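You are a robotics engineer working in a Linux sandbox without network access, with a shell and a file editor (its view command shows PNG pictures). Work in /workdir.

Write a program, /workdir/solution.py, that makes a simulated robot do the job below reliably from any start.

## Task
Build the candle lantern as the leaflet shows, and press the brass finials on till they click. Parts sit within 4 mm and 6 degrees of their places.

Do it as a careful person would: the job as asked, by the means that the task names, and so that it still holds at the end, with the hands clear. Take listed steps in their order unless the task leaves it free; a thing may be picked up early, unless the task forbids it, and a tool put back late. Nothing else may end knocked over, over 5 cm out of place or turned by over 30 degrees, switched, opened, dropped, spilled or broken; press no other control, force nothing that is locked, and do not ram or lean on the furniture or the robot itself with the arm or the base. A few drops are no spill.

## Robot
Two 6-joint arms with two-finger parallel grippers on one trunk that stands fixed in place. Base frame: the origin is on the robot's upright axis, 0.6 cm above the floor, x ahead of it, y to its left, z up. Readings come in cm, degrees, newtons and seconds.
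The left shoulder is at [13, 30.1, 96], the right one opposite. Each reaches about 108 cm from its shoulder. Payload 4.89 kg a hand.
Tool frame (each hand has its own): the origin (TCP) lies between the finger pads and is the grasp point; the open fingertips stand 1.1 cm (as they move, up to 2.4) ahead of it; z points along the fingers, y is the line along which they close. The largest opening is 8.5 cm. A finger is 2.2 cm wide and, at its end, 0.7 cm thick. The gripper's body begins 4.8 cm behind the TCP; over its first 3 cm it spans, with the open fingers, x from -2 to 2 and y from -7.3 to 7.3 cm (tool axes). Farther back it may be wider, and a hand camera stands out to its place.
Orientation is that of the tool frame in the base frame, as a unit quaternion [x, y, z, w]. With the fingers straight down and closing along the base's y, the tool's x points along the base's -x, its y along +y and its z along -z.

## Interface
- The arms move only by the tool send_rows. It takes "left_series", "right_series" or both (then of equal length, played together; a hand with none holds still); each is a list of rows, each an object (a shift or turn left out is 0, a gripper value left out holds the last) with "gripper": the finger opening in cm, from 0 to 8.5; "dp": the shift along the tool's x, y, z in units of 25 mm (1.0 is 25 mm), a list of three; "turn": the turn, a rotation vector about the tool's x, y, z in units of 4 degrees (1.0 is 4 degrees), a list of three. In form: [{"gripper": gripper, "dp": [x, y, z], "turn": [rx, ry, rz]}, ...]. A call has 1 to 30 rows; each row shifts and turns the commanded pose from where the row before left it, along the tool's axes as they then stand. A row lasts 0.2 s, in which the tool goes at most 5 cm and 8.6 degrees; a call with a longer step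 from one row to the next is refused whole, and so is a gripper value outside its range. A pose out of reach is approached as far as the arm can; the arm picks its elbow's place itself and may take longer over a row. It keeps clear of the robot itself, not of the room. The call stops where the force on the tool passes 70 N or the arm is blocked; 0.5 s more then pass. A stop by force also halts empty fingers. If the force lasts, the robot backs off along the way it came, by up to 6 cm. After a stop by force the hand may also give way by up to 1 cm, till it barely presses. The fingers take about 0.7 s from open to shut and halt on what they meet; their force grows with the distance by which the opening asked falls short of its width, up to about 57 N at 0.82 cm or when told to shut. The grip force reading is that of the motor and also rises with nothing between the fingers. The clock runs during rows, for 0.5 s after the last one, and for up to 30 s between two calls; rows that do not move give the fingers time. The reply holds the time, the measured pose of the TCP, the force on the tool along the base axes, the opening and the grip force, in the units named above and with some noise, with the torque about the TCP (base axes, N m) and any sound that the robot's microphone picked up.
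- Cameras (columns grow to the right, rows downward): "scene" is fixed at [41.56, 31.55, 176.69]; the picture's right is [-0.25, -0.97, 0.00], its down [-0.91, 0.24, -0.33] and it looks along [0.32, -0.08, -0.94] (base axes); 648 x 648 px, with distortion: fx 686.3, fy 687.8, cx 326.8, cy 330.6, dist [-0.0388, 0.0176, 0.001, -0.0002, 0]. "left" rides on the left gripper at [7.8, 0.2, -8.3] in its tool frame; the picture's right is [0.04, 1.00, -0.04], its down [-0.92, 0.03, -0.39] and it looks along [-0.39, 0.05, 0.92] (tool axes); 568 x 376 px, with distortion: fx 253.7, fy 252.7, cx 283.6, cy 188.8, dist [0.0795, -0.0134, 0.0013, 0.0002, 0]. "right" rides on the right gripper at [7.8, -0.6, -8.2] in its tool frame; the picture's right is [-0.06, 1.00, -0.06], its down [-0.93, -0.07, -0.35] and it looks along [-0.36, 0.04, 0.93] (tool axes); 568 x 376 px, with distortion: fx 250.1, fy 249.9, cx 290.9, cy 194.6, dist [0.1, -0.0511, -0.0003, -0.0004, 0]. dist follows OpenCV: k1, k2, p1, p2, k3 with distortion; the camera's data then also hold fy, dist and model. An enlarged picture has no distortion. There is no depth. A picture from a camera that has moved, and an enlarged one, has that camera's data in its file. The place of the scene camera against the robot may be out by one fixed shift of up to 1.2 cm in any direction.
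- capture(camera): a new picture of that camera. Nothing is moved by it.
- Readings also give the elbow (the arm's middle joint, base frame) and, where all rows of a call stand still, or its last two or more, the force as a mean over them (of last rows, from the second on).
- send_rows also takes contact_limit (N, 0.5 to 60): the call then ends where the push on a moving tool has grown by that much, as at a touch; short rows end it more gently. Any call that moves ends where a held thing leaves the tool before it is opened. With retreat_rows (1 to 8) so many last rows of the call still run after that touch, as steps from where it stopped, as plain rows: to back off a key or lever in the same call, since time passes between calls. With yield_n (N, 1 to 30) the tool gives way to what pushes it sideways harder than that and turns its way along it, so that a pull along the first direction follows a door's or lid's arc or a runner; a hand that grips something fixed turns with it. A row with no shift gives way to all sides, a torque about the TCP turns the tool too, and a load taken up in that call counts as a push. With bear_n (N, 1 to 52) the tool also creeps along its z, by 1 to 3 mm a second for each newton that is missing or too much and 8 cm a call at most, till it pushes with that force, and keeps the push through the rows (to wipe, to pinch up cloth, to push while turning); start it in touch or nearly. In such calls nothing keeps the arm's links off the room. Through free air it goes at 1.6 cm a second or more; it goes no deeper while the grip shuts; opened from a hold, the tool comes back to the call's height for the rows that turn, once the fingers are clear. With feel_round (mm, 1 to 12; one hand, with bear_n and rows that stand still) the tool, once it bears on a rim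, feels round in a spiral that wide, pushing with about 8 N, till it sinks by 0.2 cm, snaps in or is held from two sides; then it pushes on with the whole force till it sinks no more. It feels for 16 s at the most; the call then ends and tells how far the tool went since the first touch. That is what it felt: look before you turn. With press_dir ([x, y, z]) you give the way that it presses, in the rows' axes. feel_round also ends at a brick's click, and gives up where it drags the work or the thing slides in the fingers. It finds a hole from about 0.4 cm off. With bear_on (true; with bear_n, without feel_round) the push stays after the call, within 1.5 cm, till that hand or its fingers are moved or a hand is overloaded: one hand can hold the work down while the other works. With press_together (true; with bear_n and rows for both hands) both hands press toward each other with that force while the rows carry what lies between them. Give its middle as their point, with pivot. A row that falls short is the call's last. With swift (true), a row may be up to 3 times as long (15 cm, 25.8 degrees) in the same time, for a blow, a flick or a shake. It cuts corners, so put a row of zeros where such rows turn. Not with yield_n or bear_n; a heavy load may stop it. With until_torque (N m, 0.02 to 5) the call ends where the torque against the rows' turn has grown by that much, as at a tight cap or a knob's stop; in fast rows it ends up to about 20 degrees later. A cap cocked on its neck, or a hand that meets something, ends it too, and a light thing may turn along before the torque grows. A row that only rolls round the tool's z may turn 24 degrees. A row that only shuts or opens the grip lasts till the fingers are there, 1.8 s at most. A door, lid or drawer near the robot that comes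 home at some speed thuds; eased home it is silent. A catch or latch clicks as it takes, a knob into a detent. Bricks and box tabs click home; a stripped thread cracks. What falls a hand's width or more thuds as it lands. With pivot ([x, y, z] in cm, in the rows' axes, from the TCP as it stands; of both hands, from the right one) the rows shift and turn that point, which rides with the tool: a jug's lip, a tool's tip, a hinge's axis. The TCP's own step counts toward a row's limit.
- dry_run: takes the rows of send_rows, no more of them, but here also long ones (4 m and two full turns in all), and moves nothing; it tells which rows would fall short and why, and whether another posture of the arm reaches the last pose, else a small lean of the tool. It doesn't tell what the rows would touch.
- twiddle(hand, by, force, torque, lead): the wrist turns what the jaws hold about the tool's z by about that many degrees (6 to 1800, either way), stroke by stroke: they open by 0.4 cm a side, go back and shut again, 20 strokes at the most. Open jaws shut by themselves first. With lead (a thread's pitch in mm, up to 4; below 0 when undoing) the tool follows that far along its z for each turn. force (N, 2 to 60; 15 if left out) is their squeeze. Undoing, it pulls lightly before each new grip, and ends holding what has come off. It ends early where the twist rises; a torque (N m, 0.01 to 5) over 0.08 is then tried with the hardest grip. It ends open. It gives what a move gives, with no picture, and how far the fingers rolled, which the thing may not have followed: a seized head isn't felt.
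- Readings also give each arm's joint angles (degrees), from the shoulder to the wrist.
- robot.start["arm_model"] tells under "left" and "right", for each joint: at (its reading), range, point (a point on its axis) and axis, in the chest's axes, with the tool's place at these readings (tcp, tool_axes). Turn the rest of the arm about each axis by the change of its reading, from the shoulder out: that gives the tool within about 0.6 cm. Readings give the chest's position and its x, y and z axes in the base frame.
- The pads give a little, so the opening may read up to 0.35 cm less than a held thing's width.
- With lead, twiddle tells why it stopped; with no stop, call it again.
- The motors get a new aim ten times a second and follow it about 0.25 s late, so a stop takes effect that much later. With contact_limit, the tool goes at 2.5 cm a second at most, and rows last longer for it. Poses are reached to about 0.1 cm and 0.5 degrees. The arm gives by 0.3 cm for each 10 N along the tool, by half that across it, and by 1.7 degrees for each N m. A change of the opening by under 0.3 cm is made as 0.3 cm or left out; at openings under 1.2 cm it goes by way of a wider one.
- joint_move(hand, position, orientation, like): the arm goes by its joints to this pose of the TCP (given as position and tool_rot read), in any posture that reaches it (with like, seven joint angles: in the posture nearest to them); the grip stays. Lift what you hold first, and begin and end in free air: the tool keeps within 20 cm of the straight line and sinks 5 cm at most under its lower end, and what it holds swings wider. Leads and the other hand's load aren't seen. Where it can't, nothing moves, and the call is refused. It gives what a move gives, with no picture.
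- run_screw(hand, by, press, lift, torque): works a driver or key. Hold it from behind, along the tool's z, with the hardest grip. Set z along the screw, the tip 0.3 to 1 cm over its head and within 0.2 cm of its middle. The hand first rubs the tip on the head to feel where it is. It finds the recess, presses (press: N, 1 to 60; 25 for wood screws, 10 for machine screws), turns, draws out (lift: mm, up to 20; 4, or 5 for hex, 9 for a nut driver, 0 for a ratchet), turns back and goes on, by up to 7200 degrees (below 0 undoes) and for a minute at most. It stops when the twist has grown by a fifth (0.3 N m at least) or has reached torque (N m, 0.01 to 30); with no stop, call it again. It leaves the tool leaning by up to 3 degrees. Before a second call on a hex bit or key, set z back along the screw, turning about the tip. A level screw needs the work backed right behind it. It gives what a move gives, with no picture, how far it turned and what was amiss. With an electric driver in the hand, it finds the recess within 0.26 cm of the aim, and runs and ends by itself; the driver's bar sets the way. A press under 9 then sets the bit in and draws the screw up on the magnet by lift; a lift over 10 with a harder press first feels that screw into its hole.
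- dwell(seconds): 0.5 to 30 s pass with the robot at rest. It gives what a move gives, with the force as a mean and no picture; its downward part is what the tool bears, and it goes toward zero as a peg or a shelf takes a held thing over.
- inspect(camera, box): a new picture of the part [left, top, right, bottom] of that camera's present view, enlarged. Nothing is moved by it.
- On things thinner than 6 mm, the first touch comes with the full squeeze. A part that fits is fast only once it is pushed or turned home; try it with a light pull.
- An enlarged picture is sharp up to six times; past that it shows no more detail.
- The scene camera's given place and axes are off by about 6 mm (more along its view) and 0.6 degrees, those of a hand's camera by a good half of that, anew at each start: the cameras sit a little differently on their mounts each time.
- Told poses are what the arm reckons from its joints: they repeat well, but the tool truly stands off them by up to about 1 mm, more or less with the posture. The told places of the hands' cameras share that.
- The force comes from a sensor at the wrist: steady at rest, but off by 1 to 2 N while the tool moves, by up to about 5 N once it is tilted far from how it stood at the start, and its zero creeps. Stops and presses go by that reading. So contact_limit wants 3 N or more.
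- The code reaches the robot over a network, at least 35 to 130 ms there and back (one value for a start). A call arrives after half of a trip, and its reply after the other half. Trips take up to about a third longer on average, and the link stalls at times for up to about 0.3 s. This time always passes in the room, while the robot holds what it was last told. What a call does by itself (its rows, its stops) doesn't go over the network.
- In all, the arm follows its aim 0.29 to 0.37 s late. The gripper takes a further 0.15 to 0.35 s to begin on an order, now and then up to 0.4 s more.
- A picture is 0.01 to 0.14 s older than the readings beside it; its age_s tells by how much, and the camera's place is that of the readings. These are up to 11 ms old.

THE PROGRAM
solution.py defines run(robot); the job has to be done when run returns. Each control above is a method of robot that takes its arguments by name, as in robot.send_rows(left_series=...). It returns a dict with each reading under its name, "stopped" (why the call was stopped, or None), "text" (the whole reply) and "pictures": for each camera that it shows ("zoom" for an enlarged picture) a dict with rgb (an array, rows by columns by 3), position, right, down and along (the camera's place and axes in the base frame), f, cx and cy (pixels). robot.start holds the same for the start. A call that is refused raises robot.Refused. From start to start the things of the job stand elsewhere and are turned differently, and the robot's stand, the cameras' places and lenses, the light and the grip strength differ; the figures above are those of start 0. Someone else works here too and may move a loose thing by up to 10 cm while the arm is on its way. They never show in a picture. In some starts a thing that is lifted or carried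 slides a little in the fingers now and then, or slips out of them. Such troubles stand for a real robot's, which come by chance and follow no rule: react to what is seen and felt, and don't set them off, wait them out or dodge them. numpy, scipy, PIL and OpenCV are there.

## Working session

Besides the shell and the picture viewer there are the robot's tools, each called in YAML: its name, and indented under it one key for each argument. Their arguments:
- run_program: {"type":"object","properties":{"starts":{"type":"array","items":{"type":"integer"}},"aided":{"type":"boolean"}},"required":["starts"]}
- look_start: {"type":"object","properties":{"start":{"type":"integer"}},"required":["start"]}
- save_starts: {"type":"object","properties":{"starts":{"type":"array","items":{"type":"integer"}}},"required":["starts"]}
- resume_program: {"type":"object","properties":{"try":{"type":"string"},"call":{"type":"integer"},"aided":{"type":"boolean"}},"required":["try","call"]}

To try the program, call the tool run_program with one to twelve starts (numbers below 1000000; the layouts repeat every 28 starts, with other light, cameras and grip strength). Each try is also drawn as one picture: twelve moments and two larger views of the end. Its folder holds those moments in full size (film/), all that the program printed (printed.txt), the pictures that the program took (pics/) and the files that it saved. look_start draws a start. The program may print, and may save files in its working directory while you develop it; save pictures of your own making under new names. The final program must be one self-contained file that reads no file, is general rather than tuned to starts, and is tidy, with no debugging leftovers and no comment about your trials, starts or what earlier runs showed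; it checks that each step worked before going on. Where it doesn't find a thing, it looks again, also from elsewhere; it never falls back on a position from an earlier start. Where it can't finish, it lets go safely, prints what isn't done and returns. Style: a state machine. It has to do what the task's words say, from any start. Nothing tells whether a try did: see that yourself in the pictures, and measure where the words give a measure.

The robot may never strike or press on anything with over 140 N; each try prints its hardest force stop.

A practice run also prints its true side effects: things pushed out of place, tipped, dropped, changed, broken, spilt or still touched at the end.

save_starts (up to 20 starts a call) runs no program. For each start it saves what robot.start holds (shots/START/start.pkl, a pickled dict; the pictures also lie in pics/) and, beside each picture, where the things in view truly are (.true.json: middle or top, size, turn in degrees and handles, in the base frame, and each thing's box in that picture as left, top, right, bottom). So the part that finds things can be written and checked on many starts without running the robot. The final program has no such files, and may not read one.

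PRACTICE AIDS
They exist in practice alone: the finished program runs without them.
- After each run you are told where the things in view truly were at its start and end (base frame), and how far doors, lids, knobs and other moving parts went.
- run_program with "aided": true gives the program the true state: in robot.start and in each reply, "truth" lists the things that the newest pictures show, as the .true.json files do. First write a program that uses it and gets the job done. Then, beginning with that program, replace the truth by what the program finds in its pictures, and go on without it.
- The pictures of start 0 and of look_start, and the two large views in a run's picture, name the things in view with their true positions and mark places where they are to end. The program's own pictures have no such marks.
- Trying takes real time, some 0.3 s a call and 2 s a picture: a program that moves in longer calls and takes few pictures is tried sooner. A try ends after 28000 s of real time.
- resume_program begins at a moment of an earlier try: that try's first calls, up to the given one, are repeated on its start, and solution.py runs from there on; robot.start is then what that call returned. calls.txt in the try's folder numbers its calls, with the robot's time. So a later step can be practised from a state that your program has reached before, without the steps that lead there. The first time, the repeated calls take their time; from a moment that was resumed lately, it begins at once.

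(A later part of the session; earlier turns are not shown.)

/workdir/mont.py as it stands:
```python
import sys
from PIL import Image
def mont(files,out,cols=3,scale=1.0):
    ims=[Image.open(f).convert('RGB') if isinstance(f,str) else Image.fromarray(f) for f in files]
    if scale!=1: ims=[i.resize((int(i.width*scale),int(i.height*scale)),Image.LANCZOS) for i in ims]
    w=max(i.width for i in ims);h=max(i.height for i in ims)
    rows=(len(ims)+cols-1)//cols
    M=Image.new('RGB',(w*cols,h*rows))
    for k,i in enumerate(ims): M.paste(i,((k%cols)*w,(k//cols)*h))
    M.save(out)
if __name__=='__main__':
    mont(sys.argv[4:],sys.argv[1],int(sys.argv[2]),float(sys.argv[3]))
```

View /workdir/tmp/a.png

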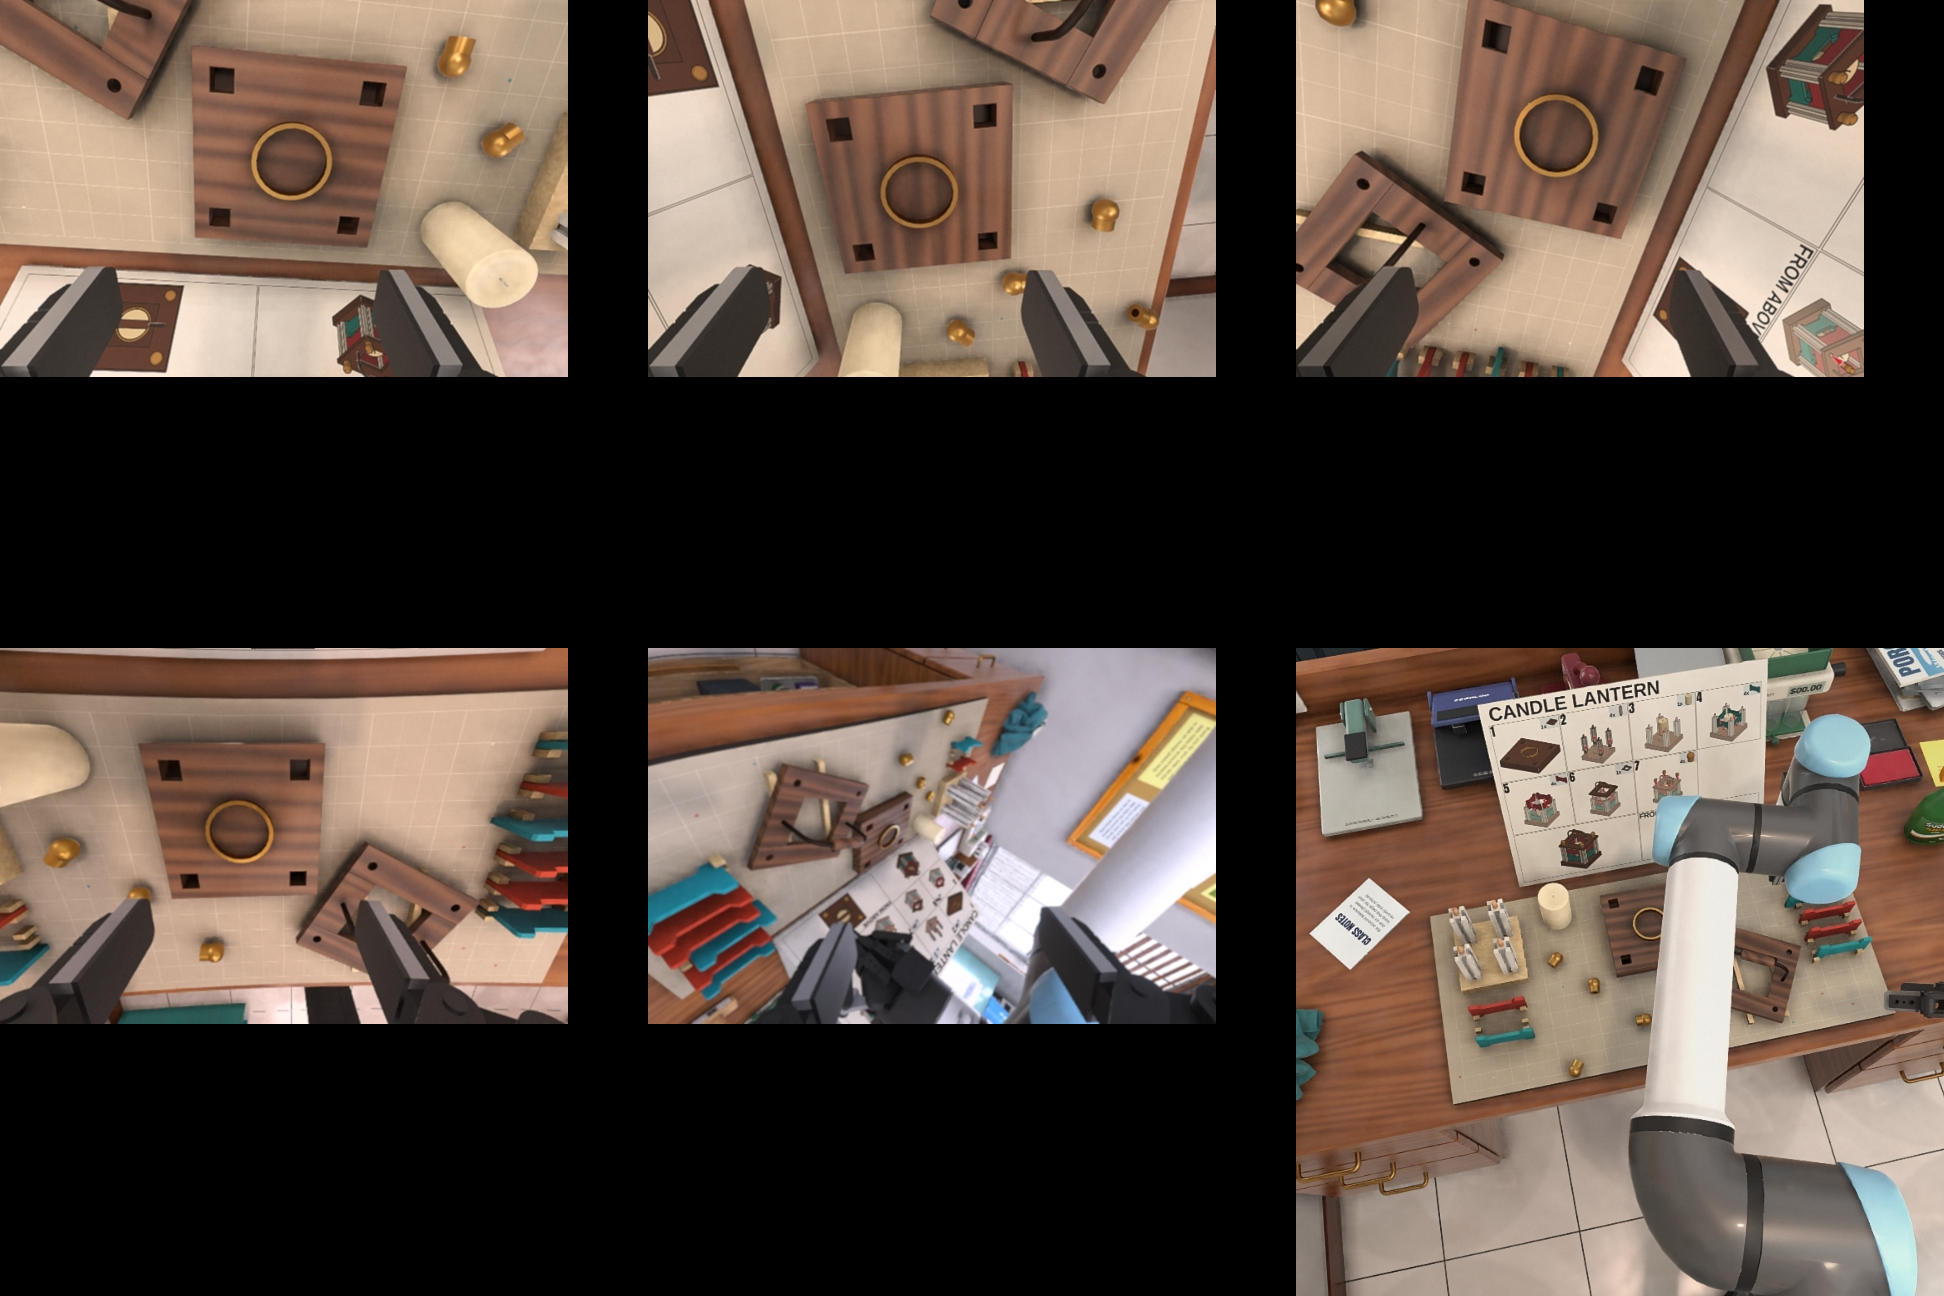

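```bash
cd /workdir; rm src/probe_lib.py; cat > src/00_head.py <<'E'
"""Builds the candle lantern of the leaflet: posts, candle, two tiers of slats, top, finials.

Lengths are in cm, angles in degrees, poses are 4 x 4 matrices in the robot's base frame.
"""
import itertools
import math

import cv2
import numpy as np
from scipy import ndimage
from scipy.spatial import ConvexHull
from scipy.spatial.transform import Rotation

HANDS = ("left", "right")
EX, EY, EZ = np.eye(3)


# ---------------------------------------------------------------- poses

def unit(v):
    v = np.asarray(v, float)
    return v / np.maximum(np.linalg.norm(v, axis=-1, keepdims=True), 1e-12)


def rot(axis, degrees):
    return cv2.Rodrigues(unit(axis) * math.radians(degrees))[0]


def rotvec(R):
    """The rotation vector of R, in degrees."""
    return Rotation.from_matrix(R).as_rotvec(degrees=True)


def from_rotvec(v):
    return cv2.Rodrigues(np.radians(np.asarray(v, float)))[0]


def pose(p=(0, 0, 0), R=None):
    T = np.eye(4)
    T[:3, 3] = p
    if R is not None:
        T[:3, :3] = R
    return T


def inv(T):
    return pose(-T[:3, :3].T @ T[:3, 3], T[:3, :3].T)


def apply(T, points):
    return np.asarray(points) @ T[:3, :3].T + T[:3, 3]


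def shifted(T, by):
    return pose(T[:3, 3] + by, T[:3, :3])


def angle_between(a, b):
    return math.degrees(math.acos(np.clip(unit(a) @ unit(b), -1, 1)))


def turn_onto(a, b):
    """The smallest rotation that takes direction a to direction b."""
    axis = np.cross(a, b)
    if np.linalg.norm(axis) < 1e-9:
        axis = np.cross(a, [0.36, 0.48, 0.8])
    return rot(axis, angle_between(a, b))


def heading(v):
    return math.degrees(math.atan2(v[1], v[0]))


def wrap(degrees, period=360):
    return (degrees + period / 2) % period - period / 2


def gap(A, B):
    """Distance and angle between two poses."""
    cos = (np.trace(A[:3, :3].T @ B[:3, :3]) - 1) / 2
    return float(np.linalg.norm(A[:3, 3] - B[:3, 3])), math.degrees(math.acos(np.clip(cos, -1, 1)))


def line(A, B, step=4.0, turn=8.0):
    """Evenly spaced poses from A (left out) to B."""
    dist, angle = gap(A, B)
    n = max(1, math.ceil(dist / step), math.ceil(angle / turn))
    v = rotvec(A[:3, :3].T @ B[:3, :3])
    return [pose(A[:3, 3] + (B[:3, 3] - A[:3, 3]) * t, A[:3, :3] @ from_rotvec(v * t))
            for t in np.arange(1, n + 1) / n]


def tool_down(yaw=0.0, lean=0.0, toward=0.0):
    """Tool axes with the fingers down, rolled by yaw, then leant so that they point toward a heading."""
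    return rot(rot(EZ, toward) @ -EY, lean) @ rot(EZ, yaw) @ np.diag([-1.0, 1.0, -1.0])


class Setback(Exception):
    """A step did not work out; the state machine decides what comes next."""


class Dropped(Setback):
    """The held part has left the fingers."""

E
cat > src/20_arm.py <<'E'

# ---------------------------------------------------------------- arms

class Kinematics:
    """Closed-form kinematics of one arm, elbow up, with the link lengths of its arm_model."""

    def __init__(self, model, chest):
        points = np.array(model["point"]) + chest
        self.origin = points[0]
        self.side = 1.0 if model["axis"][0][2] < 0 else -1.0
        across = np.array(model["axis"][1])
        flat = points - np.outer(points @ across, across)
        self.offset = float((points[6] - points[0]) @ across)
        self.upper, self.fore, self.wrist = (float(np.linalg.norm(flat[b] - flat[a]))
                                             for a, b in ((1, 3), (3, 4), (5, 6)))
        self.tool = float(np.linalg.norm(np.array(model["tcp"]) + chest - points[6]))
        self.limits = np.delete(np.array(model["range"], float), 2, axis=0)

    def joints(self, T, margin=4.0, bend=14.0):
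        """The six joint angles for tool pose T, or None if T is out of easy reach."""
        x, z = T[:3, 0], T[:3, 2]
        w = T[:3, 3] - self.tool * z - self.origin
        radius = math.hypot(w[0], w[1])
        if radius < abs(self.offset) + 8:
            return None
        phi = math.atan2(w[1], w[0]) - math.asin(self.offset / radius)
        c, s = math.cos(phi), math.sin(phi)
        zu, zv = z[0] * c + z[1] * s, z[1] * c - z[0] * s
        if abs(zv) > 0.96:
            return None
        pitch = math.atan2(zu, -z[2])
        au, az = math.cos(pitch), math.sin(pitch)
        pu, pz = w[0] * c + w[1] * s - self.wrist * au, w[2] - self.wrist * az
        cos = (pu * pu + pz * pz - self.upper ** 2 - self.fore ** 2) / (2 * self.upper * self.fore)
        if not -1 < cos < math.cos(math.radians(bend)):
            return None
        elbow = math.acos(cos)
        lift = math.atan2(pu, pz) - math.atan2(self.fore * math.sin(elbow), self.upper + self.fore * cos)
        xu, xv = x[0] * c + x[1] * s, x[1] * c - x[0] * s
        sin = az * zv * xu + (au * z[2] - az * zu) * xv - au * zv * x[2]
        roll = math.atan2(sin, -(au * xu + az * x[2]))
        q = np.degrees([-self.side * phi, lift, elbow, lift + elbow + pitch,
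                        math.pi / 2 + self.side * math.asin(zv), self.side * roll])
        inside = (q > self.limits[:, 0] + margin) & (q < self.limits[:, 1] - margin)
        return q if inside.all() else None

    def frames(self, q):
        """The tool pose, and the points from the shoulder to the wrist's middle, at joint angles q."""
        phi, lift, fore = np.radians([-self.side * q[0], q[1], q[1] + q[2]])
        pitch, swing = math.radians(q[3]) - fore, math.radians(self.side * (q[4] - 90))
        u, v = np.array([math.cos(phi), math.sin(phi), 0]), np.array([-math.sin(phi), math.cos(phi), 0])
        elbow = self.origin + self.upper * (math.sin(lift) * u + math.cos(lift) * EZ)
        knuckle = elbow + self.fore * (math.sin(fore) * u + math.cos(fore) * EZ)
        a = math.cos(pitch) * u + math.sin(pitch) * EZ
        aside = self.offset * v
        middle = knuckle + aside + self.wrist * a
        z = math.cos(swing) * (math.sin(pitch) * u - math.cos(pitch) * EZ) + math.sin(swing) * v
        x = rot(-z, self.side * q[5]) @ -a
        T = pose(middle + self.tool * z, np.column_stack([x, np.cross(z, x), z]))
        return T, np.array([self.origin + aside, elbow + aside, elbow, knuckle, knuckle + aside, middle])


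class Arm:
    """One arm: turns tool poses into rows and checks that they were reached."""

    def __init__(self, robot, name):
        self.robot, self.name = robot, name
        self.kin = Kinematics(robot.start["arm_model"][name], np.array(robot.start["chest position"]))
        self.note(robot.start)
        self.aim = self.at.copy()
        self.opening = min(self.width, 8.5)

    def note(self, reply):
        self.reply = reply
        self.at = pose(reply[self.name + "_position"],
                       Rotation.from_quat(reply[self.name + "_tool_rot"]).as_matrix())
        self.width = reply[self.name + "_width"]
        self.force = np.array(reply.get(self.name + "_mean force", reply[self.name + "_force"]))
        self.moment = np.array(reply[self.name + "_moment"])

    def send(self, rows, **options):
        try:
            self.note(self.robot.send_rows(**{self.name + "_series": rows}, **options))
        except self.robot.Refused as refusal:
            raise Setback(f"a move of the {self.name} arm was refused: {refusal}") from refusal
        return self.reply["stopped"]

    def follow(self, path, opening=None, rest=0, **options):
        """Runs through the poses of path. Returns why it stopped early, or None."""
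        rows, here = [], self.aim
        for T in path:
            step = inv(here) @ T
            rows.append({"dp": (step[:3, 3] / 2.5).tolist(), "turn": (rotvec(step[:3, :3]) / 4).tolist()})
            here = T
        rows += [{"dp": [0, 0, 0]} for _ in range(rest)]
        if opening is not None:
            self.opening = rows[0]["gripper"] = float(np.clip(opening, 0, 8.5))
        for first in range(0, len(rows), 30):
            stopped = self.send(rows[first:first + 30], **options)
            if stopped:
                self.aim = self.at.copy()
                if "left the tool" in stopped:
                    raise Dropped("the part left the fingers")
                return stopped
            self.aim = path[min(first + 30, len(path)) - 1].copy()
            dist, angle = gap(self.aim, self.at)
            if not options and (dist > 2.0 or angle > 6):
                self.aim = self.at.copy()
                raise Setback(f"the {self.name} arm fell short by {dist:.1f} cm and {angle:.0f} degrees")
        return None

    def swing(self, A, B):
        """Poses on the straight way from A to B that turn the tool as the joints allow."""
        qa, qb = self.kin.joints(A, -2, 1), self.kin.joints(B, -2, 1)
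        if qa is None or qb is None or abs(qa - qb)[3:].max() < 25:
            return line(A, B)
        path = [A]
        for t in np.linspace(0, 1, 61)[1:]:
            path.append(pose(A[:3, 3] + (B[:3, 3] - A[:3, 3]) * t, self.kin.frames(qa + (qb - qa) * t)[0][:3, :3]))
        return thinned(path)

    def grip(self, opening):
        self.follow([self.aim], opening)
        return self.width


def thinned(path, step=4.6, turn=8.2):
    """The fewest poses of a dense path (its first left out) that keep each row within its limits."""
    kept = [path[0]]
    for T, following in zip(path[1:], path[2:] + [None]):
        dist, angle = gap(kept[-1], following) if following is not None else (np.inf, np.inf)
        if dist > step or angle > turn:
            kept += line(kept[-1], T, step, turn)
    return kept[1:]

E
cat > tmp/t.py <<'E'
exec(open('src/00_head.py').read()+open('src/20_arm.py').read())
import pickle
s=pickle.load(open('shots/0/start.pkl','rb'))
K={h:Kinematics(s['arm_model'][h],np.array(s['chest position'])) for h in HANDS}
print(vars(K['left']))
for h,T in [('left',pose([84.5,14.5,93],tool_down(80))),('left',pose([84.5,14.5,100],tool_down(-80))),('right',pose([58,-6,102],tool_down(0,60,60))),('right',pose([50,-25,108],tool_down()))]:
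    q=K[h].joints(T);print(q.round(1),gap(K[h].frames(q)[0],T))
for h,T in [('left',pose([60,5,112],tool_down(0))),('right',pose([48,-14,100],tool_down(90,80,60)))]:
    print(K[h].joints(T))
E
python3 tmp/t.py
```

```text
{'origin': array([ 6.  , 41.99, 95.99]), 'side': 1.0, 'offset': -13.404090000000002, 'upper': 42.49689448670258, 'fore': 39.20358897508239, 'wrist': 14.140091903016165, 'tool': 14.210000000000008, 'limits': array([[-170.,  170.],
       [ -95.,  112.],
       [   2.,  164.],
       [ -66.,  273.],
       [-170.,  170.],
       [-175.,  175.]])}
[ 10.   49.5  65.2 114.7  90.   90. ] (2.040878629308206e-14, 0.0)
[ 10.   45.8  61.2 106.9  90.  -70. ] (2.0175535360778957e-14, 0.0)
[ 14.1  31.4 118.8 200.6  51.6  32.7] (1.5888218580782548e-14, 0.0)
[  4.6  -6.3 120.5 114.1  90.    4.6] (1.464821375527116e-14, 0.0)
[ 22.59419466  16.62131692  88.91585966 105.53717658  90.
  22.59419466]
[  4.00880638  41.14279181 133.27364491 246.91886293  35.2781423
 -44.43237112]
```

```bash
cd /workdir; python3 - <<'E'
s=open('src/20_arm.py').read()
a=s.index('        across = np.array(model["axis"][1])');b=s.index('        self.limits')
s=s[:a]+'''        across, fifth = np.array(model["axis"][1]), np.array(model["axis"][5])
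        points[6] = points[5] + fifth * ((points[6] - points[5]) @ fifth)
        flat = points - np.outer(points @ across, across)
        self.offset = float((points[6] - points[0]) @ across)
        self.upper, self.fore, self.wrist = (float(np.linalg.norm(flat[b] - flat[a]))
                                             for a, b in ((1, 3), (3, 4), (4, 6)))
        self.tool = float(np.linalg.norm(np.array(model["tcp"]) + chest - points[6]))
'''+s[b:]
open('src/20_arm.py','w').write(s)
E
python3 tmp/t.py
cat > tmp/probe.py <<'E'
import time
def run(robot):
    L,R=Arm(robot,'left'),Arm(robot,'right')
    def go(a,p,Rm,op=None,**kw):
        T=pose(p,Rm); assert a.kin.joints(T) is not None,(a.name,p)
        st=a.follow(a.swing(a.aim,T),op,**kw)
        print(a.name,np.round(p,1),'err',(a.at[:3,3]-p).round(2),rotvec(a.at[:3,:3]@Rm.T).round(2),a.width,a.force,st,a.reply['time_s'])
    def zoom(cam,P,size,tag):
        a={'left':L,'right':R}[cam]; p=robot.start['pictures'][cam]
        C=pose(p['position'],np.column_stack([p['right'],p['down'],p['along']]))
        C=a.at@inv(start[cam])@C
        d=apply(inv(C),P);x,y=d[:2]/d[2];k=1+p['dist'][0]*(x*x+y*y)
        u,v=p['f']*x*k+p['cx'],p['f']*y*k+p['cy'];h=p['f']*size/d[2]/2
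        r=robot.inspect(camera=cam,box=[max(0,u-1.5*h),max(0,v-h),min(568,u+1.5*h),min(376,v+h)])
        z=r['pictures']['zoom'];print('  zoom',tag,cam,round(u),round(v),round(h),r['text'][:12],z['f'],z['cx'],z['cy'],z['rgb'].shape)
        log.append((tag,cam,z,L.at.copy(),R.at.copy(),L.width))
    log=[];start={'left':L.at.copy(),'right':R.at.copy()}
    S=np.array([62,14,106.])
    # right hand looks along +y with the camera on top
    go(R,[62,-12,100],rot(EZ,-10)@np.column_stack([EZ,EX,EY])@rot(EY,15))
    go(L,S,tool_down(90))
    zoom('right',S+[0,0,8],24,'grip85')
    for w in (5,2.5,0):
        L.grip(w); zoom('right',S+[0,0,4],14,'grip%d'%(w*10))
    go(L,S,tool_down(0));zoom('right',S+[0,0,8],24,'gripside')
    def show(name,p,yaw,op,drop,size,yaws,shut=0,extra=()):
        p=np.array(p)
        go(L,[p[0],p[1],104],tool_down(yaw),op);go(L,p+[0,0,8],tool_down(yaw));zoom('left',p-[0,0,drop],size*1.2,name+'_pre')
        go(L,p,tool_down(yaw));print(L.grip(shut),L.reply['left_grip_force'],L.force,L.moment)
        go(L,[p[0],p[1],104],tool_down(yaw))
        for y in yaws:
            go(L,S,tool_down(y)); zoom('right',S-[0,0,drop],size,name+'_side%d'%y)
            for dz,sz in extra: zoom('right',S-[0,0,dz],sz,name+'_det%d_%d'%(y,dz))
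        zoom('left',S-[0,0,drop],size,name+'_held')
        go(L,[p[0],p[1],104],tool_down(yaw));go(L,p+[0,0,3],tool_down(yaw));go(L,p-[0,0,.3],tool_down(yaw),contact_limit=6);print(L.reply['text'][:300])
        L.grip(op);go(L,[p[0],p[1],104],tool_down(yaw))
    try:
        show('post',[83.2,45.1,86.3],-2,4.5,3.3,14,(0,45),extra=((-1.5,5),(8.3,5)))
        show('slat',[72.0,42.4,80],86,2.5,1.4,8,(0,90))
        show('candle',[90.4,30.5,83.3],90,7,3,10,(90,),4.3)
    finally:
        import pickle;pickle.dump(log,open('log.pkl','wb'))
E
cat src/00_head.py src/20_arm.py tmp/probe.py > solution.py; cat >> tmp/t.py <<'E'
print(K['right'].joints(pose([62,-12,100],rot(EZ,-10)@np.column_stack([EZ,EX,EY])@rot(EY,15)),-100))
print(K['right'].joints(pose([54,-10,100],rot(EZ,-20)@np.column_stack([EZ,EX,EY])@rot(EY,15)),-100))
print(K['right'].joints(pose([50,-9,100],rot(EZ,-30)@np.column_stack([EZ,EX,EY])@rot(EY,15)),-100))
print(K['right'].joints(pose([54,-10,106],tool_down(0,88,47)),-100))
E
python3 tmp/t.py | tail -4
```

```text
{'origin': array([ 6.  , 41.99, 95.99]), 'side': 1.0, 'offset': -13.403103, 'upper': 42.49689448670258, 'fore': 39.20358897508239, 'wrist': 9.99832702203599, 'tool': 24.203001430452037, 'limits': array([[-170.,  170.],
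       [ -95.,  112.],
       [   2.,  164.],
       [ -66.,  273.],
       [-170.,  170.],
       [-175.,  175.]])}
[10.  51.5 46.3 97.7 90.  90. ] (1.464821375527116e-14, 0.0)
[ 10.   50.7  37.3  88.1  90.  -70. ] (1.432144669219779e-14, 0.0)
[  6.   15.  125.1 185.6  45.5  25.5] (1.4210854715202004e-14, 0.0)
[  4.6  -4.7 103.7  99.   90.    4.6] (4.2780337774645346e-14, 0.0)
[22.59507734 20.47797833 68.93503921 89.41301753 90.         22.59507734]
[-11.87673182  25.31922091 147.62909624 233.40141006  20.61767807
 -57.94807661]
[  -1.13443393   48.96841605  123.93311288  291.93357535   32.22998323
 -154.84916558]
[  1.66159836  26.49125083 134.99381101 248.6409624   44.69690514
  44.9774859 ]
```

```bash
cd /workdir; python3 - <<'E'
s=open('tmp/probe.py').read()
s=s.replace("S=np.array([62,14,106.])","S=np.array([67,15,106.])").replace("go(R,[62,-12,100],rot(EZ,-10)@np.column_stack([EZ,EX,EY])@rot(EY,15))","go(R,[54,1,107],tool_down(0,67,47))")
s=s.replace("go(L,S,tool_down(90))","go(L,[67,35,106],tool_down(47));go(L,S,tool_down(47))").replace("go(L,S,tool_down(0));","go(L,S,tool_down(-43));").replace("go(L,S,tool_down(y));","go(L,S,tool_down(47-y));").replace("[90.4,30.5,83.3],90,7,3,10,(90,)","[90.4,30.5,83.3],80,7,3,10,(0,)")
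open('tmp/probe.py','w').write(s)
E
cat src/00_head.py src/20_arm.py tmp/probe.py > solution.py
```

```text
(no output)
```

run_program:
  starts: [0]

```text
start 0: the program ran to its end; ended at 88 s after 62 calls; force stops 0; side effects: none; picture: runs/006_start0/film.png
truly, at the start (base frame, cm): grooved post middle [89.4, 44.8, 83.0], turned 87.0 degrees; grooved post middle [89.1, 39.1, 83.0], turned 87.0 degrees; grooved post middle [83.2, 45.1, 83.0], turned 88.0 degrees; grooved post middle [82.9, 39.4, 83.0], turned 174.0 degrees; teal slat middle [72.0, 42.4, 78.6], turned -94.0 degrees; teal slat middle [82.5, -10.1, 78.6], turned 87.0 degrees; teal slat middle [72.8, -11.6, 78.6], turned 87.0 degrees; teal slat middle [88.9, -11.9, 78.6], turned -93.0 degrees; red slat middle [76.9, 42.6, 78.6], turned -93.0 degrees; red slat middle [79.2, -11.4, 78.6], turned 87.0 degrees; red slat middle [76.0, -11.2, 78.6], turned 87.0 degrees; red slat middle [85.7, -11.7, 78.6], turned -93.0 degrees; pillar candle middle [90.4, 30.5, 80.2], turned 78.0 degrees; lantern top middle [72.8, 3.4, 80.9], turned 58.0 degrees; brass finial middle [82.7, 32.3, 77.5], turned 129.0 degrees; brass finial middle [69.6, 21.5, 77.5], turned 83.0 degrees
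truly, at the end (base frame, cm): grooved post middle [89.4, 44.8, 83.0], turned 87.0 degrees; grooved post middle [89.1, 39.1, 83.0], turned 87.0 degrees; grooved post middle [83.2, 45.1, 83.0], turned 88.0 degrees; grooved post middle [82.9, 39.4, 83.0], turned 174.0 degrees; teal slat middle [72.0, 42.4, 78.6], turned -94.0 degrees; teal slat middle [82.5, -10.1, 78.6], turned 87.0 degrees; teal slat middle [72.8, -11.6, 78.6], turned 87.0 degrees; teal slat middle [88.9, -11.9, 78.6], turned -93.0 degrees; red slat middle [76.9, 42.6, 78.6], turned -93.0 degrees; red slat middle [79.2, -11.4, 78.6], turned 87.0 degrees; red slat middle [76.0, -11.2, 78.6], turned 87.0 degrees; red slat middle [85.7, -11.7, 78.6], turned -93.0 degrees; pillar candle middle [90.4, 30.5, 80.2], turned 78.0 degrees; lantern top middle [72.8, 3.4, 80.9], turned 58.0 degrees; brass finial middle [82.8, 32.3, 77.5], turned 42.0 degrees; brass finial middle [69.7, 21.5, 77.5], turned -4.0 degrees
times;  574.1 324.2 34.0 (377, 568, 3)
left [ 72.   42.4 104. ] err [ 0.02 -0.05  0.1 ] [-0.16  0.01 -0.13] 0.57 [-0.5 -0.1 -0.2] None 59.9
left [72.  42.4 83. ] err [0.   0.05 0.08] [ 0.    0.   -0.13] 0.57 [-0.4  0.2  0.1] None 61.7
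left [72.  42.4 79.7] err [0.   0.05 0.3 ] [ 0.    0.   -0.13] 0.57 [-0.2  0.8  1.1] stopped in row 1 (left hand): the force on the tool changed by as much as was asked; the commanded pose now lies on the row's line, as far along as the tool got 64.1
time_s: 64.1
left_position: [72.0, 42.45, 80.0]
left_tool_rot: [-0.681, 0.732, 0.0, 0.0]
left_force: [-0.2, 0.8, 1.1]
left_moment: [-0.06, -0.08, -0.02]
left_width: 0.57
left_grip_force: 54.6
left_joint angles: [-12.1, 36.5, 0.0, 95.0, 131.5, 90.0, 73.8]
left_elbow: [30.79, 46.58, 130.19]
right_posi
left [ 72.   42.4 104. ] err [-0.03 -0.01  0.  ] [ 0.    0.   -0.13] 2.48 [-0.6  0.2  0. ] None 67.5
left [ 90.4  30.5 104. ] err [ 0.01 -0.03  0.04] [-0.07  0.09  0.1 ] 6.99 [-0.7  0.  -0.2] None 69.5
left [90.4 30.5 91.3] err [0.03 0.03 0.02] [-0.07  0.09  0.1 ] 6.99 [-0.1  0.4 -0.1] None 71.1
  zoom candle_pre left 268 183 74 2.57 times;  651.1 321.2 203.5 (377, 568, 3)
left [90.4 30.5 83.3] err [0.02 0.03 0.03] [-0.07  0.09  0.1 ] 6.99 [-0.2 -0.1 -0.1] None 72.5
4.72 19.4 [-0.13  0.19  0.15] [ 0.   -0.06  0.  ]
left [ 90.4  30.5 104. ] err [-0.02 -0.05  0.  ] [-0.07  0.09  0.1 ] 4.72 [-0.4  0.5 -1.5] None 75.7
left [ 67.  15. 106.] err [ 0.09 -0.05 -0.02] [0.11 0.05 0.29] 4.72 [-0.3  0.1 -1.7] None 78.1
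  zoom candle_side0 right 309 193 43 4.43 times;  1107.3 203.8 197.2 (377, 568, 3)
  zoom candle_held left 267 239 95 2.00 times;  508.4 314.5 90.5 (377, 568, 3)
left [ 90.4  30.5 104. ] err [-0.02 -0.04  0.03] [0.   0.   0.02] 4.72 [-0.3  0.2 -1.3] None 80.8
left [90.4 30.5 86.3] err [0.03 0.02 0.04] [0.   0.   0.02] 4.72 [-0.4  0.5 -1.3] None 82.5
left [90.4 30.5 83. ] err [0.03 0.01 0.3 ] [0.   0.   0.02] 4.72 [0.1 0.1 0.3] stopped in row 1 (left hand): the force on the tool changed by as much as was asked; the commanded pose now lies on the row's line, as far along as the tool got 84.7
time_s: 84.7
left_position: [90.43, 30.51, 83.3]
left_tool_rot: [-0.643, 0.766, 0.0, 0.0]
left_force: [0.1, 0.1, 0.3]
left_moment: [-0.03, 0.03, 0.0]
left_width: 4.72
left_grip_force: 19.6
left_joint angles: [-1.3, 58.9, 0.0, 46.6, 105.4, 90.0, 78.7]
left_elbow: [42.4, 42.1, 117.99]
right_position: 
left [ 90.4  30.5 104. ] err [-0.1  -0.06 -0.07] [0.   0.   0.02] 7.03 [ 0.   0.3 -0.4] None 88.0
```

```bash
cd /workdir; ls runs/006_start0; grep -E '^(left |right |[0-9])' runs/006_start0/printed.txt | head -20 | cut -c1-130; python3 - <<'E'
import pickle,cv2,numpy as np
from mont import mont
log=pickle.load(open('runs/006_start0/log.pkl','rb'))
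ims=[]
for l in log:
    im=l[2]['rgb'].copy();cv2.putText(im,l[0],(5,20),0,0.6,(255,255,0),2);ims.append(im)
print(len(ims))
mont(ims[:20],'tmp/a.png',4,0.9)
E
```

```text
calls.txt
film
film.png
log.pkl
pics
printed.txt
solution.py
right [ 54   1 107] err [-0.02 -0.01  0.03] [-0.07  0.23 -0.06] 8.53 [-1.9 -3.8 -1.2] None 2.6
left [ 67  35 106] err [-0.03 -0.05  0.01] [-0.05  0.11  0.03] 8.53 [0.  0.5 0. ] None 5.0
left [ 67.  15. 106.] err [ 0.   -0.09  0.  ] [ 0.05 -0.11  0.03] 8.53 [ 0.3  0.1 -0.2] None 6.8
left [ 67.  15. 106.] err [ 0.   -0.06  0.02] [-0.11  0.04 -0.07] 0.0 [-0.1  0.5 -0.2] None 15.2
left [ 83.2  45.1 104. ] err [-0.07  0.02 -0.01] [-0.23  0.23  0.17] 4.47 [-0.4  0.5  0.2] None 18.1
left [83.2 45.1 94.3] err [-0.04 -0.07  0.02] [0.12 0.23 0.05] 4.47 [-0.6  0.   0.2] None 19.5
left [83.2 45.1 86.3] err [ 0.   -0.03  0.05] [0.12 0.23 0.05] 4.47 [-0.2  0.   0.3] None 20.8
2.29 56.6 [-0.28 -0.04  0.14] [ 0.01 -0.01  0.02]
left [ 83.2  45.1 104. ] err [-0.01 -0.01  0.05] [0.12 0.23 0.05] 2.29 [-0.7  0.1 -0.2] None 24.2
left [ 67.  15. 106.] err [-0.05 -0.04  0.07] [-0.15  0.06 -0.08] 2.29 [-0.3  0.4 -0.5] None 26.6
left [ 67.  15. 106.] err [-0.02 -0.01  0.03] [-0.12  0.11  0.06] 2.29 [ 0.2  0.  -0.2] None 29.1
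left [ 83.2  45.1 104. ] err [-0.01  0.03  0.05] [0.23 0.11 0.17] 2.29 [ 0.  -0.2 -0.3] None 32.0
left [83.2 45.1 89.3] err [-0.04 -0.01  0.05] [ 0.23 -0.    0.17] 2.29 [ 0.   0.  -0.2] None 33.6
left [83.2 45.1 86. ] err [ 0.01 -0.01  0.3 ] [ 0.11 -0.    0.17] 2.29 [-1.1 -0.3  5.2] None 35.7
left [ 83.2  45.1 104. ] err [-0.04 -0.01  0.05] [ 0.23 -0.    0.17] 4.56 [-0.5  0.1 -0.3] None 39.5
left [ 72.   42.4 104. ] err [0.   0.02 0.04] [ 0.24 -0.09 -0.05] 2.56 [-0.1  0.   0.1] None 42.8
left [72.  42.4 88. ] err [ 0.   -0.01  0.06] [ 0.16 -0.17 -0.05] 2.56 [0.2 0.1 0.1] None 44.4
left [72.  42.4 80. ] err [ 0.   -0.02  0.02] [ 0.16 -0.01 -0.05] 2.56 [-0.4  0.1  0.2] None 45.7
0.57 54.9 [-0.21  0.01  0.21] [0.   0.02 0.01]
left [ 72.   42.4 104. ] err [ 0.   -0.04  0.08] [ 0.16 -0.01 -0.05] 0.57 [-0.3 -0.2 -0.3] None 49.3
20
```

View /workdir/tmp/a.png

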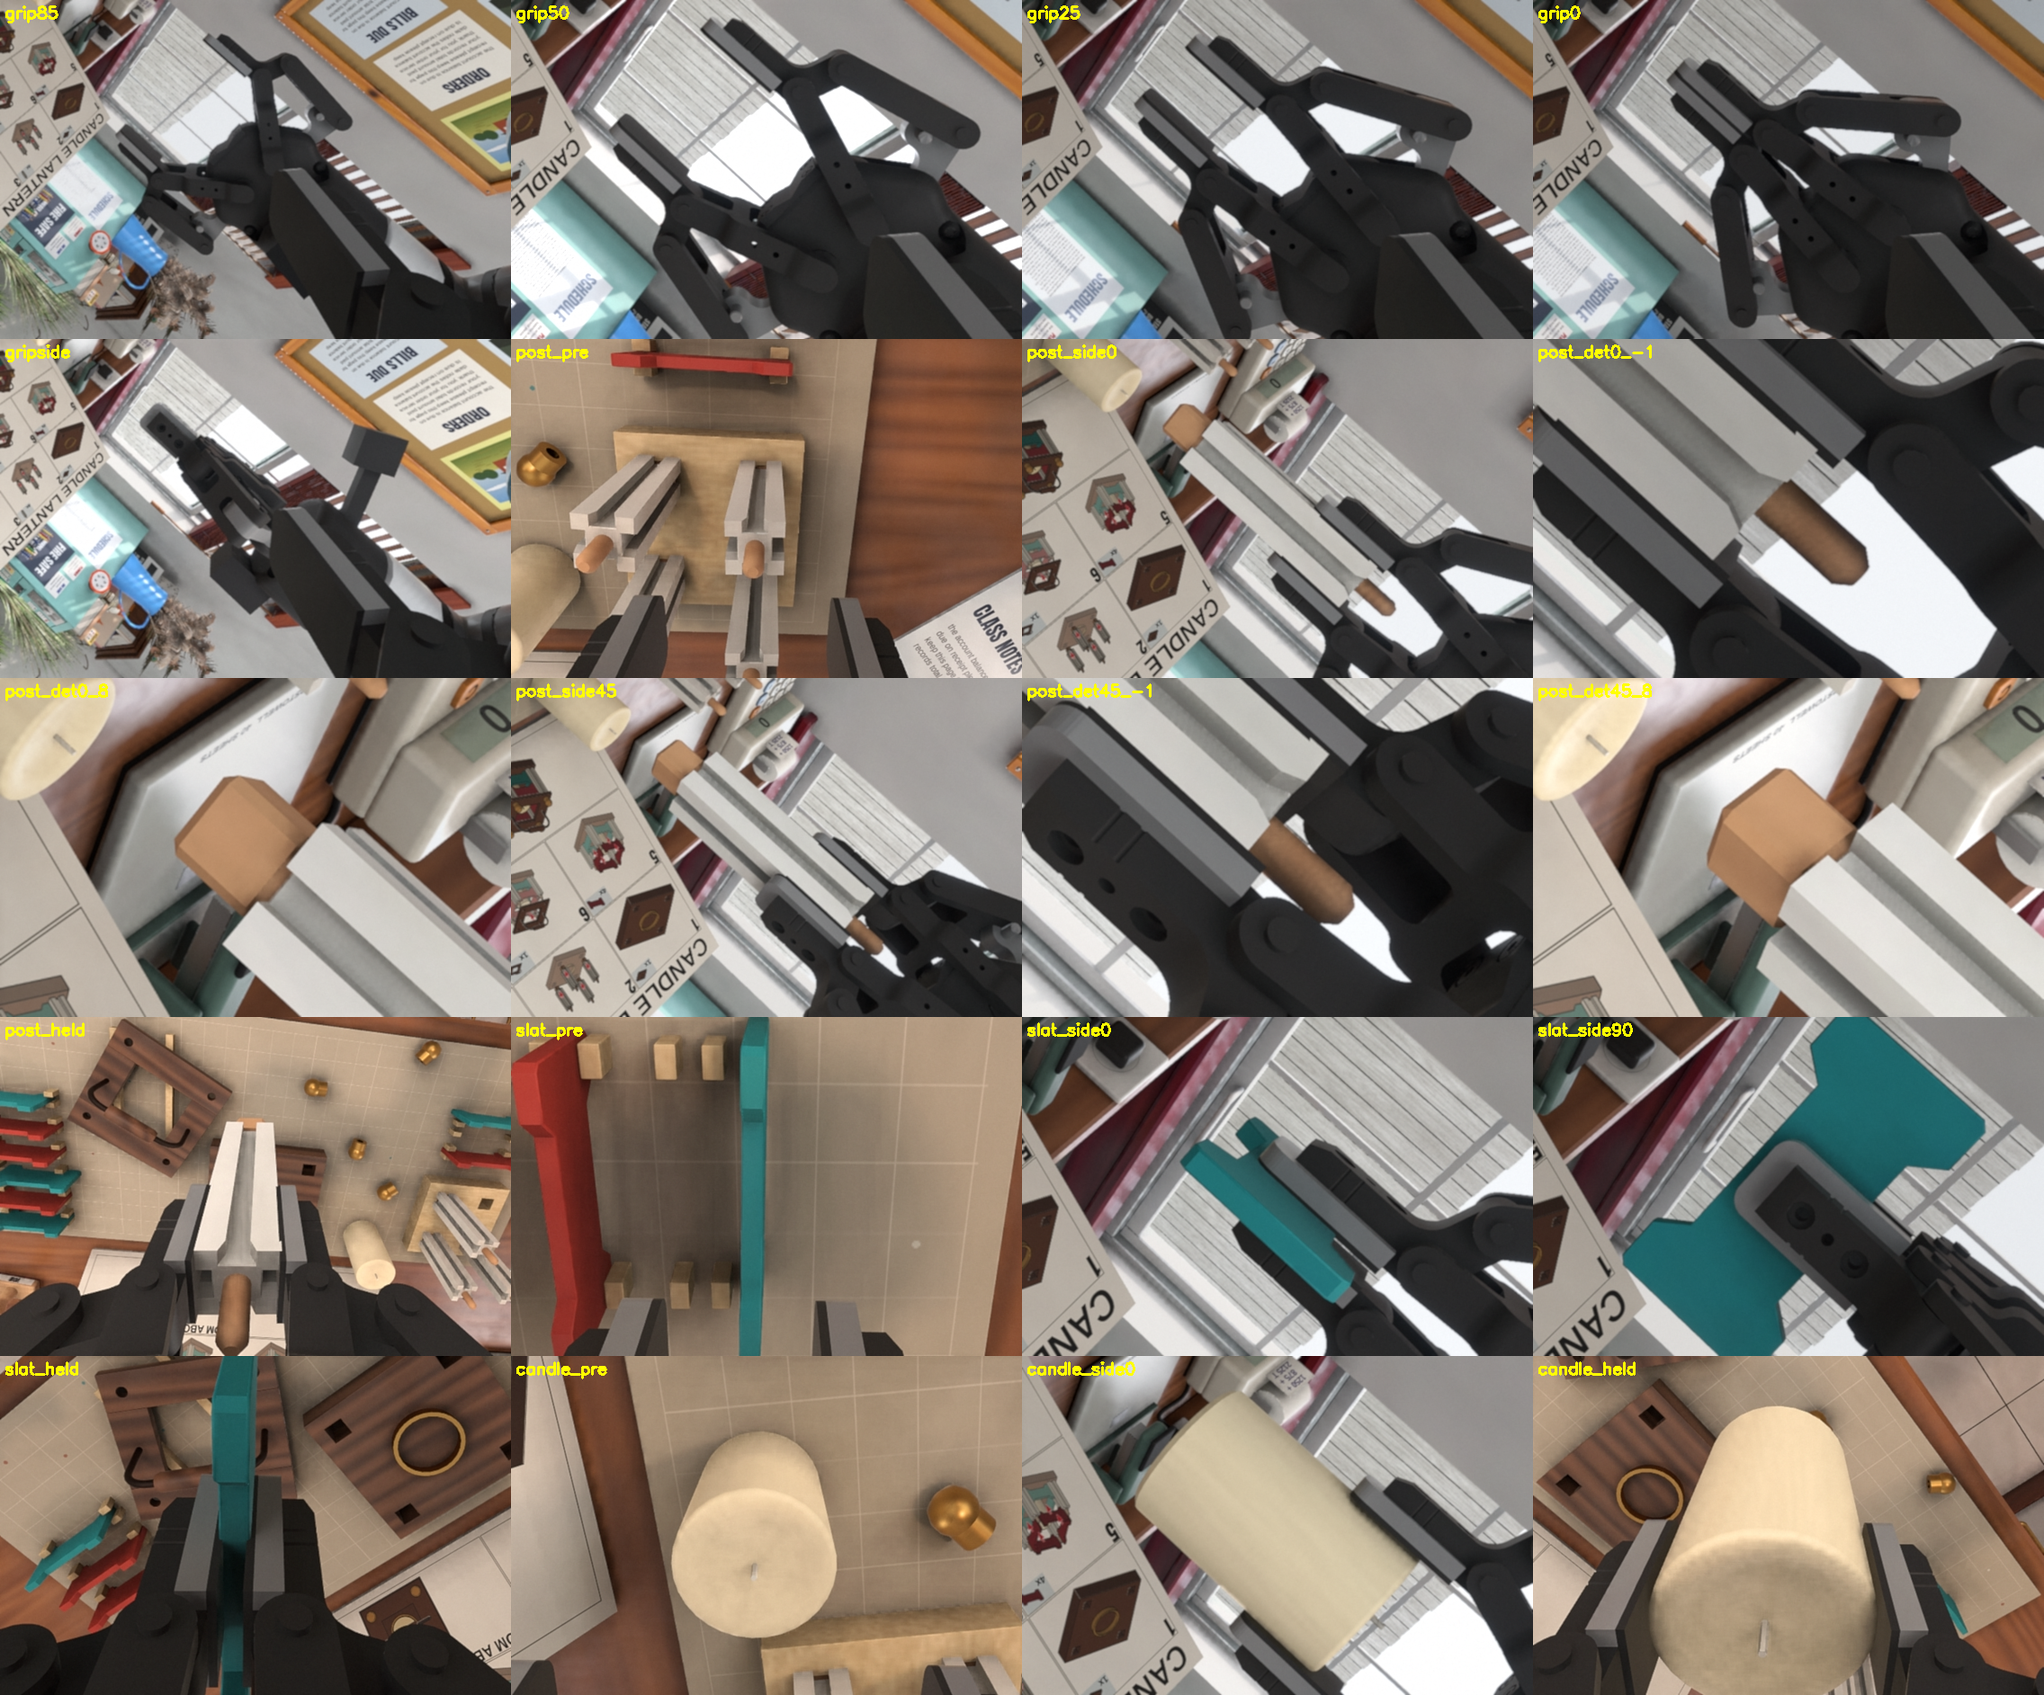

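```bash
cd /workdir
cat > rect.py <<'E'
import numpy as np,cv2,json
from PIL import Image
def loadpic(f):
    p={k:(np.array(v) if isinstance(v,list) else v) for k,v in json.load(open(f+'.json')).items()};p['rgb']=np.array(Image.open(f+'.png').convert('RGB'));return p
def project(p,P):
    d=P-p['position']; x=d@p['right']/(d@p['along']); y=d@p['down']/(d@p['along'])
    return np.stack([p['f']*x+p['cx'],p.get('fy',p['f'])*y+p['cy']],-1)
def rect(p,O,a,b,ra,rb,k,grid=1,gamma=1):
    A,B=np.meshgrid(np.arange(ra[0],ra[1],1/k),np.arange(rb[1],rb[0],-1/k))
    uv=project(p,O+A[...,None]*a+B[...,None]*b).astype(np.float32)
    im=cv2.remap(p['rgb'],uv[...,0],uv[...,1],cv2.INTER_CUBIC);im=(255*(im/255)**gamma).astype(np.uint8);o=im.copy()
    for x in np.arange(np.ceil(ra[0]/grid)*grid,ra[1],grid):
        u=int(round((x-ra[0])*k));cv2.line(o,(u,0),(u,9999),(0,0,255),1);[cv2.putText(i,'%g'%x,(u+1,11),0,0.4,(255,0,0),1) for i in(o,im)]
    for y in np.arange(np.ceil(rb[0]/grid)*grid,rb[1],grid):
        v=int(round((rb[1]-y)*k));cv2.line(o,(0,v),(9999,v),(0,0,255),1);[cv2.putText(i,'%g'%y,(1,v-2),0,0.4,(255,0,0),1) for i in(o,im)]
    return cv2.addWeighted(im,.65,o,.35,0)
def hcat(ims):
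    h=max(i.shape[0] for i in ims);return np.hstack([np.pad(i,((0,h-i.shape[0]),(0,6),(0,0))) for i in ims])
def vcat(ims):
    w=max(i.shape[1] for i in ims);return np.vstack([np.pad(i,((0,6),(0,w-i.shape[1]),(0,0))) for i in ims])
E
python3 - <<'E'
import pickle
from rect import *
log={l[0]:l for l in pickle.load(open('runs/006_start0/log.pkl','rb'))}
def R(tag,ax,ra,rb,k,off=0,**kw):
    _,c,p,T,_,_=log[tag];n=T[:3,1-ax];n=n*np.sign(n@(p['position']-T[:3,3]))
    return rect(p,T[:3,3]+off*n,T[:3,ax],-T[:3,2],ra,rb,k,**kw)
a=hcat([R('grip85',1,(-9,9),(-3,13),30,gamma=.6),R('grip25',1,(-7,7),(-3,10),37,gamma=.6),R('grip0',1,(-7,7),(-3,10),37,gamma=.6),R('gripside',0,(-6,11),(-3,16),25,gamma=.6)])
b=hcat([R('post_side0',1,(-2,2),(-10,3.5),45,off=1.15),R('post_det0_-1',1,(-2,2),(-1,3.5),100,grid=.5),R('post_det0_8',1,(-2,2),(-10,-6),100,off=.7,grid=.5),R('slat_side90',0,(-5,5),(-4.5,1.5),70,off=.3,grid=.5),R('candle_side0',1,(-3,3),(-7.5,1.5),50)])
Image.fromarray(vcat([a,b])).save('tmp/a.png')
E
```

```text
(no output)
```

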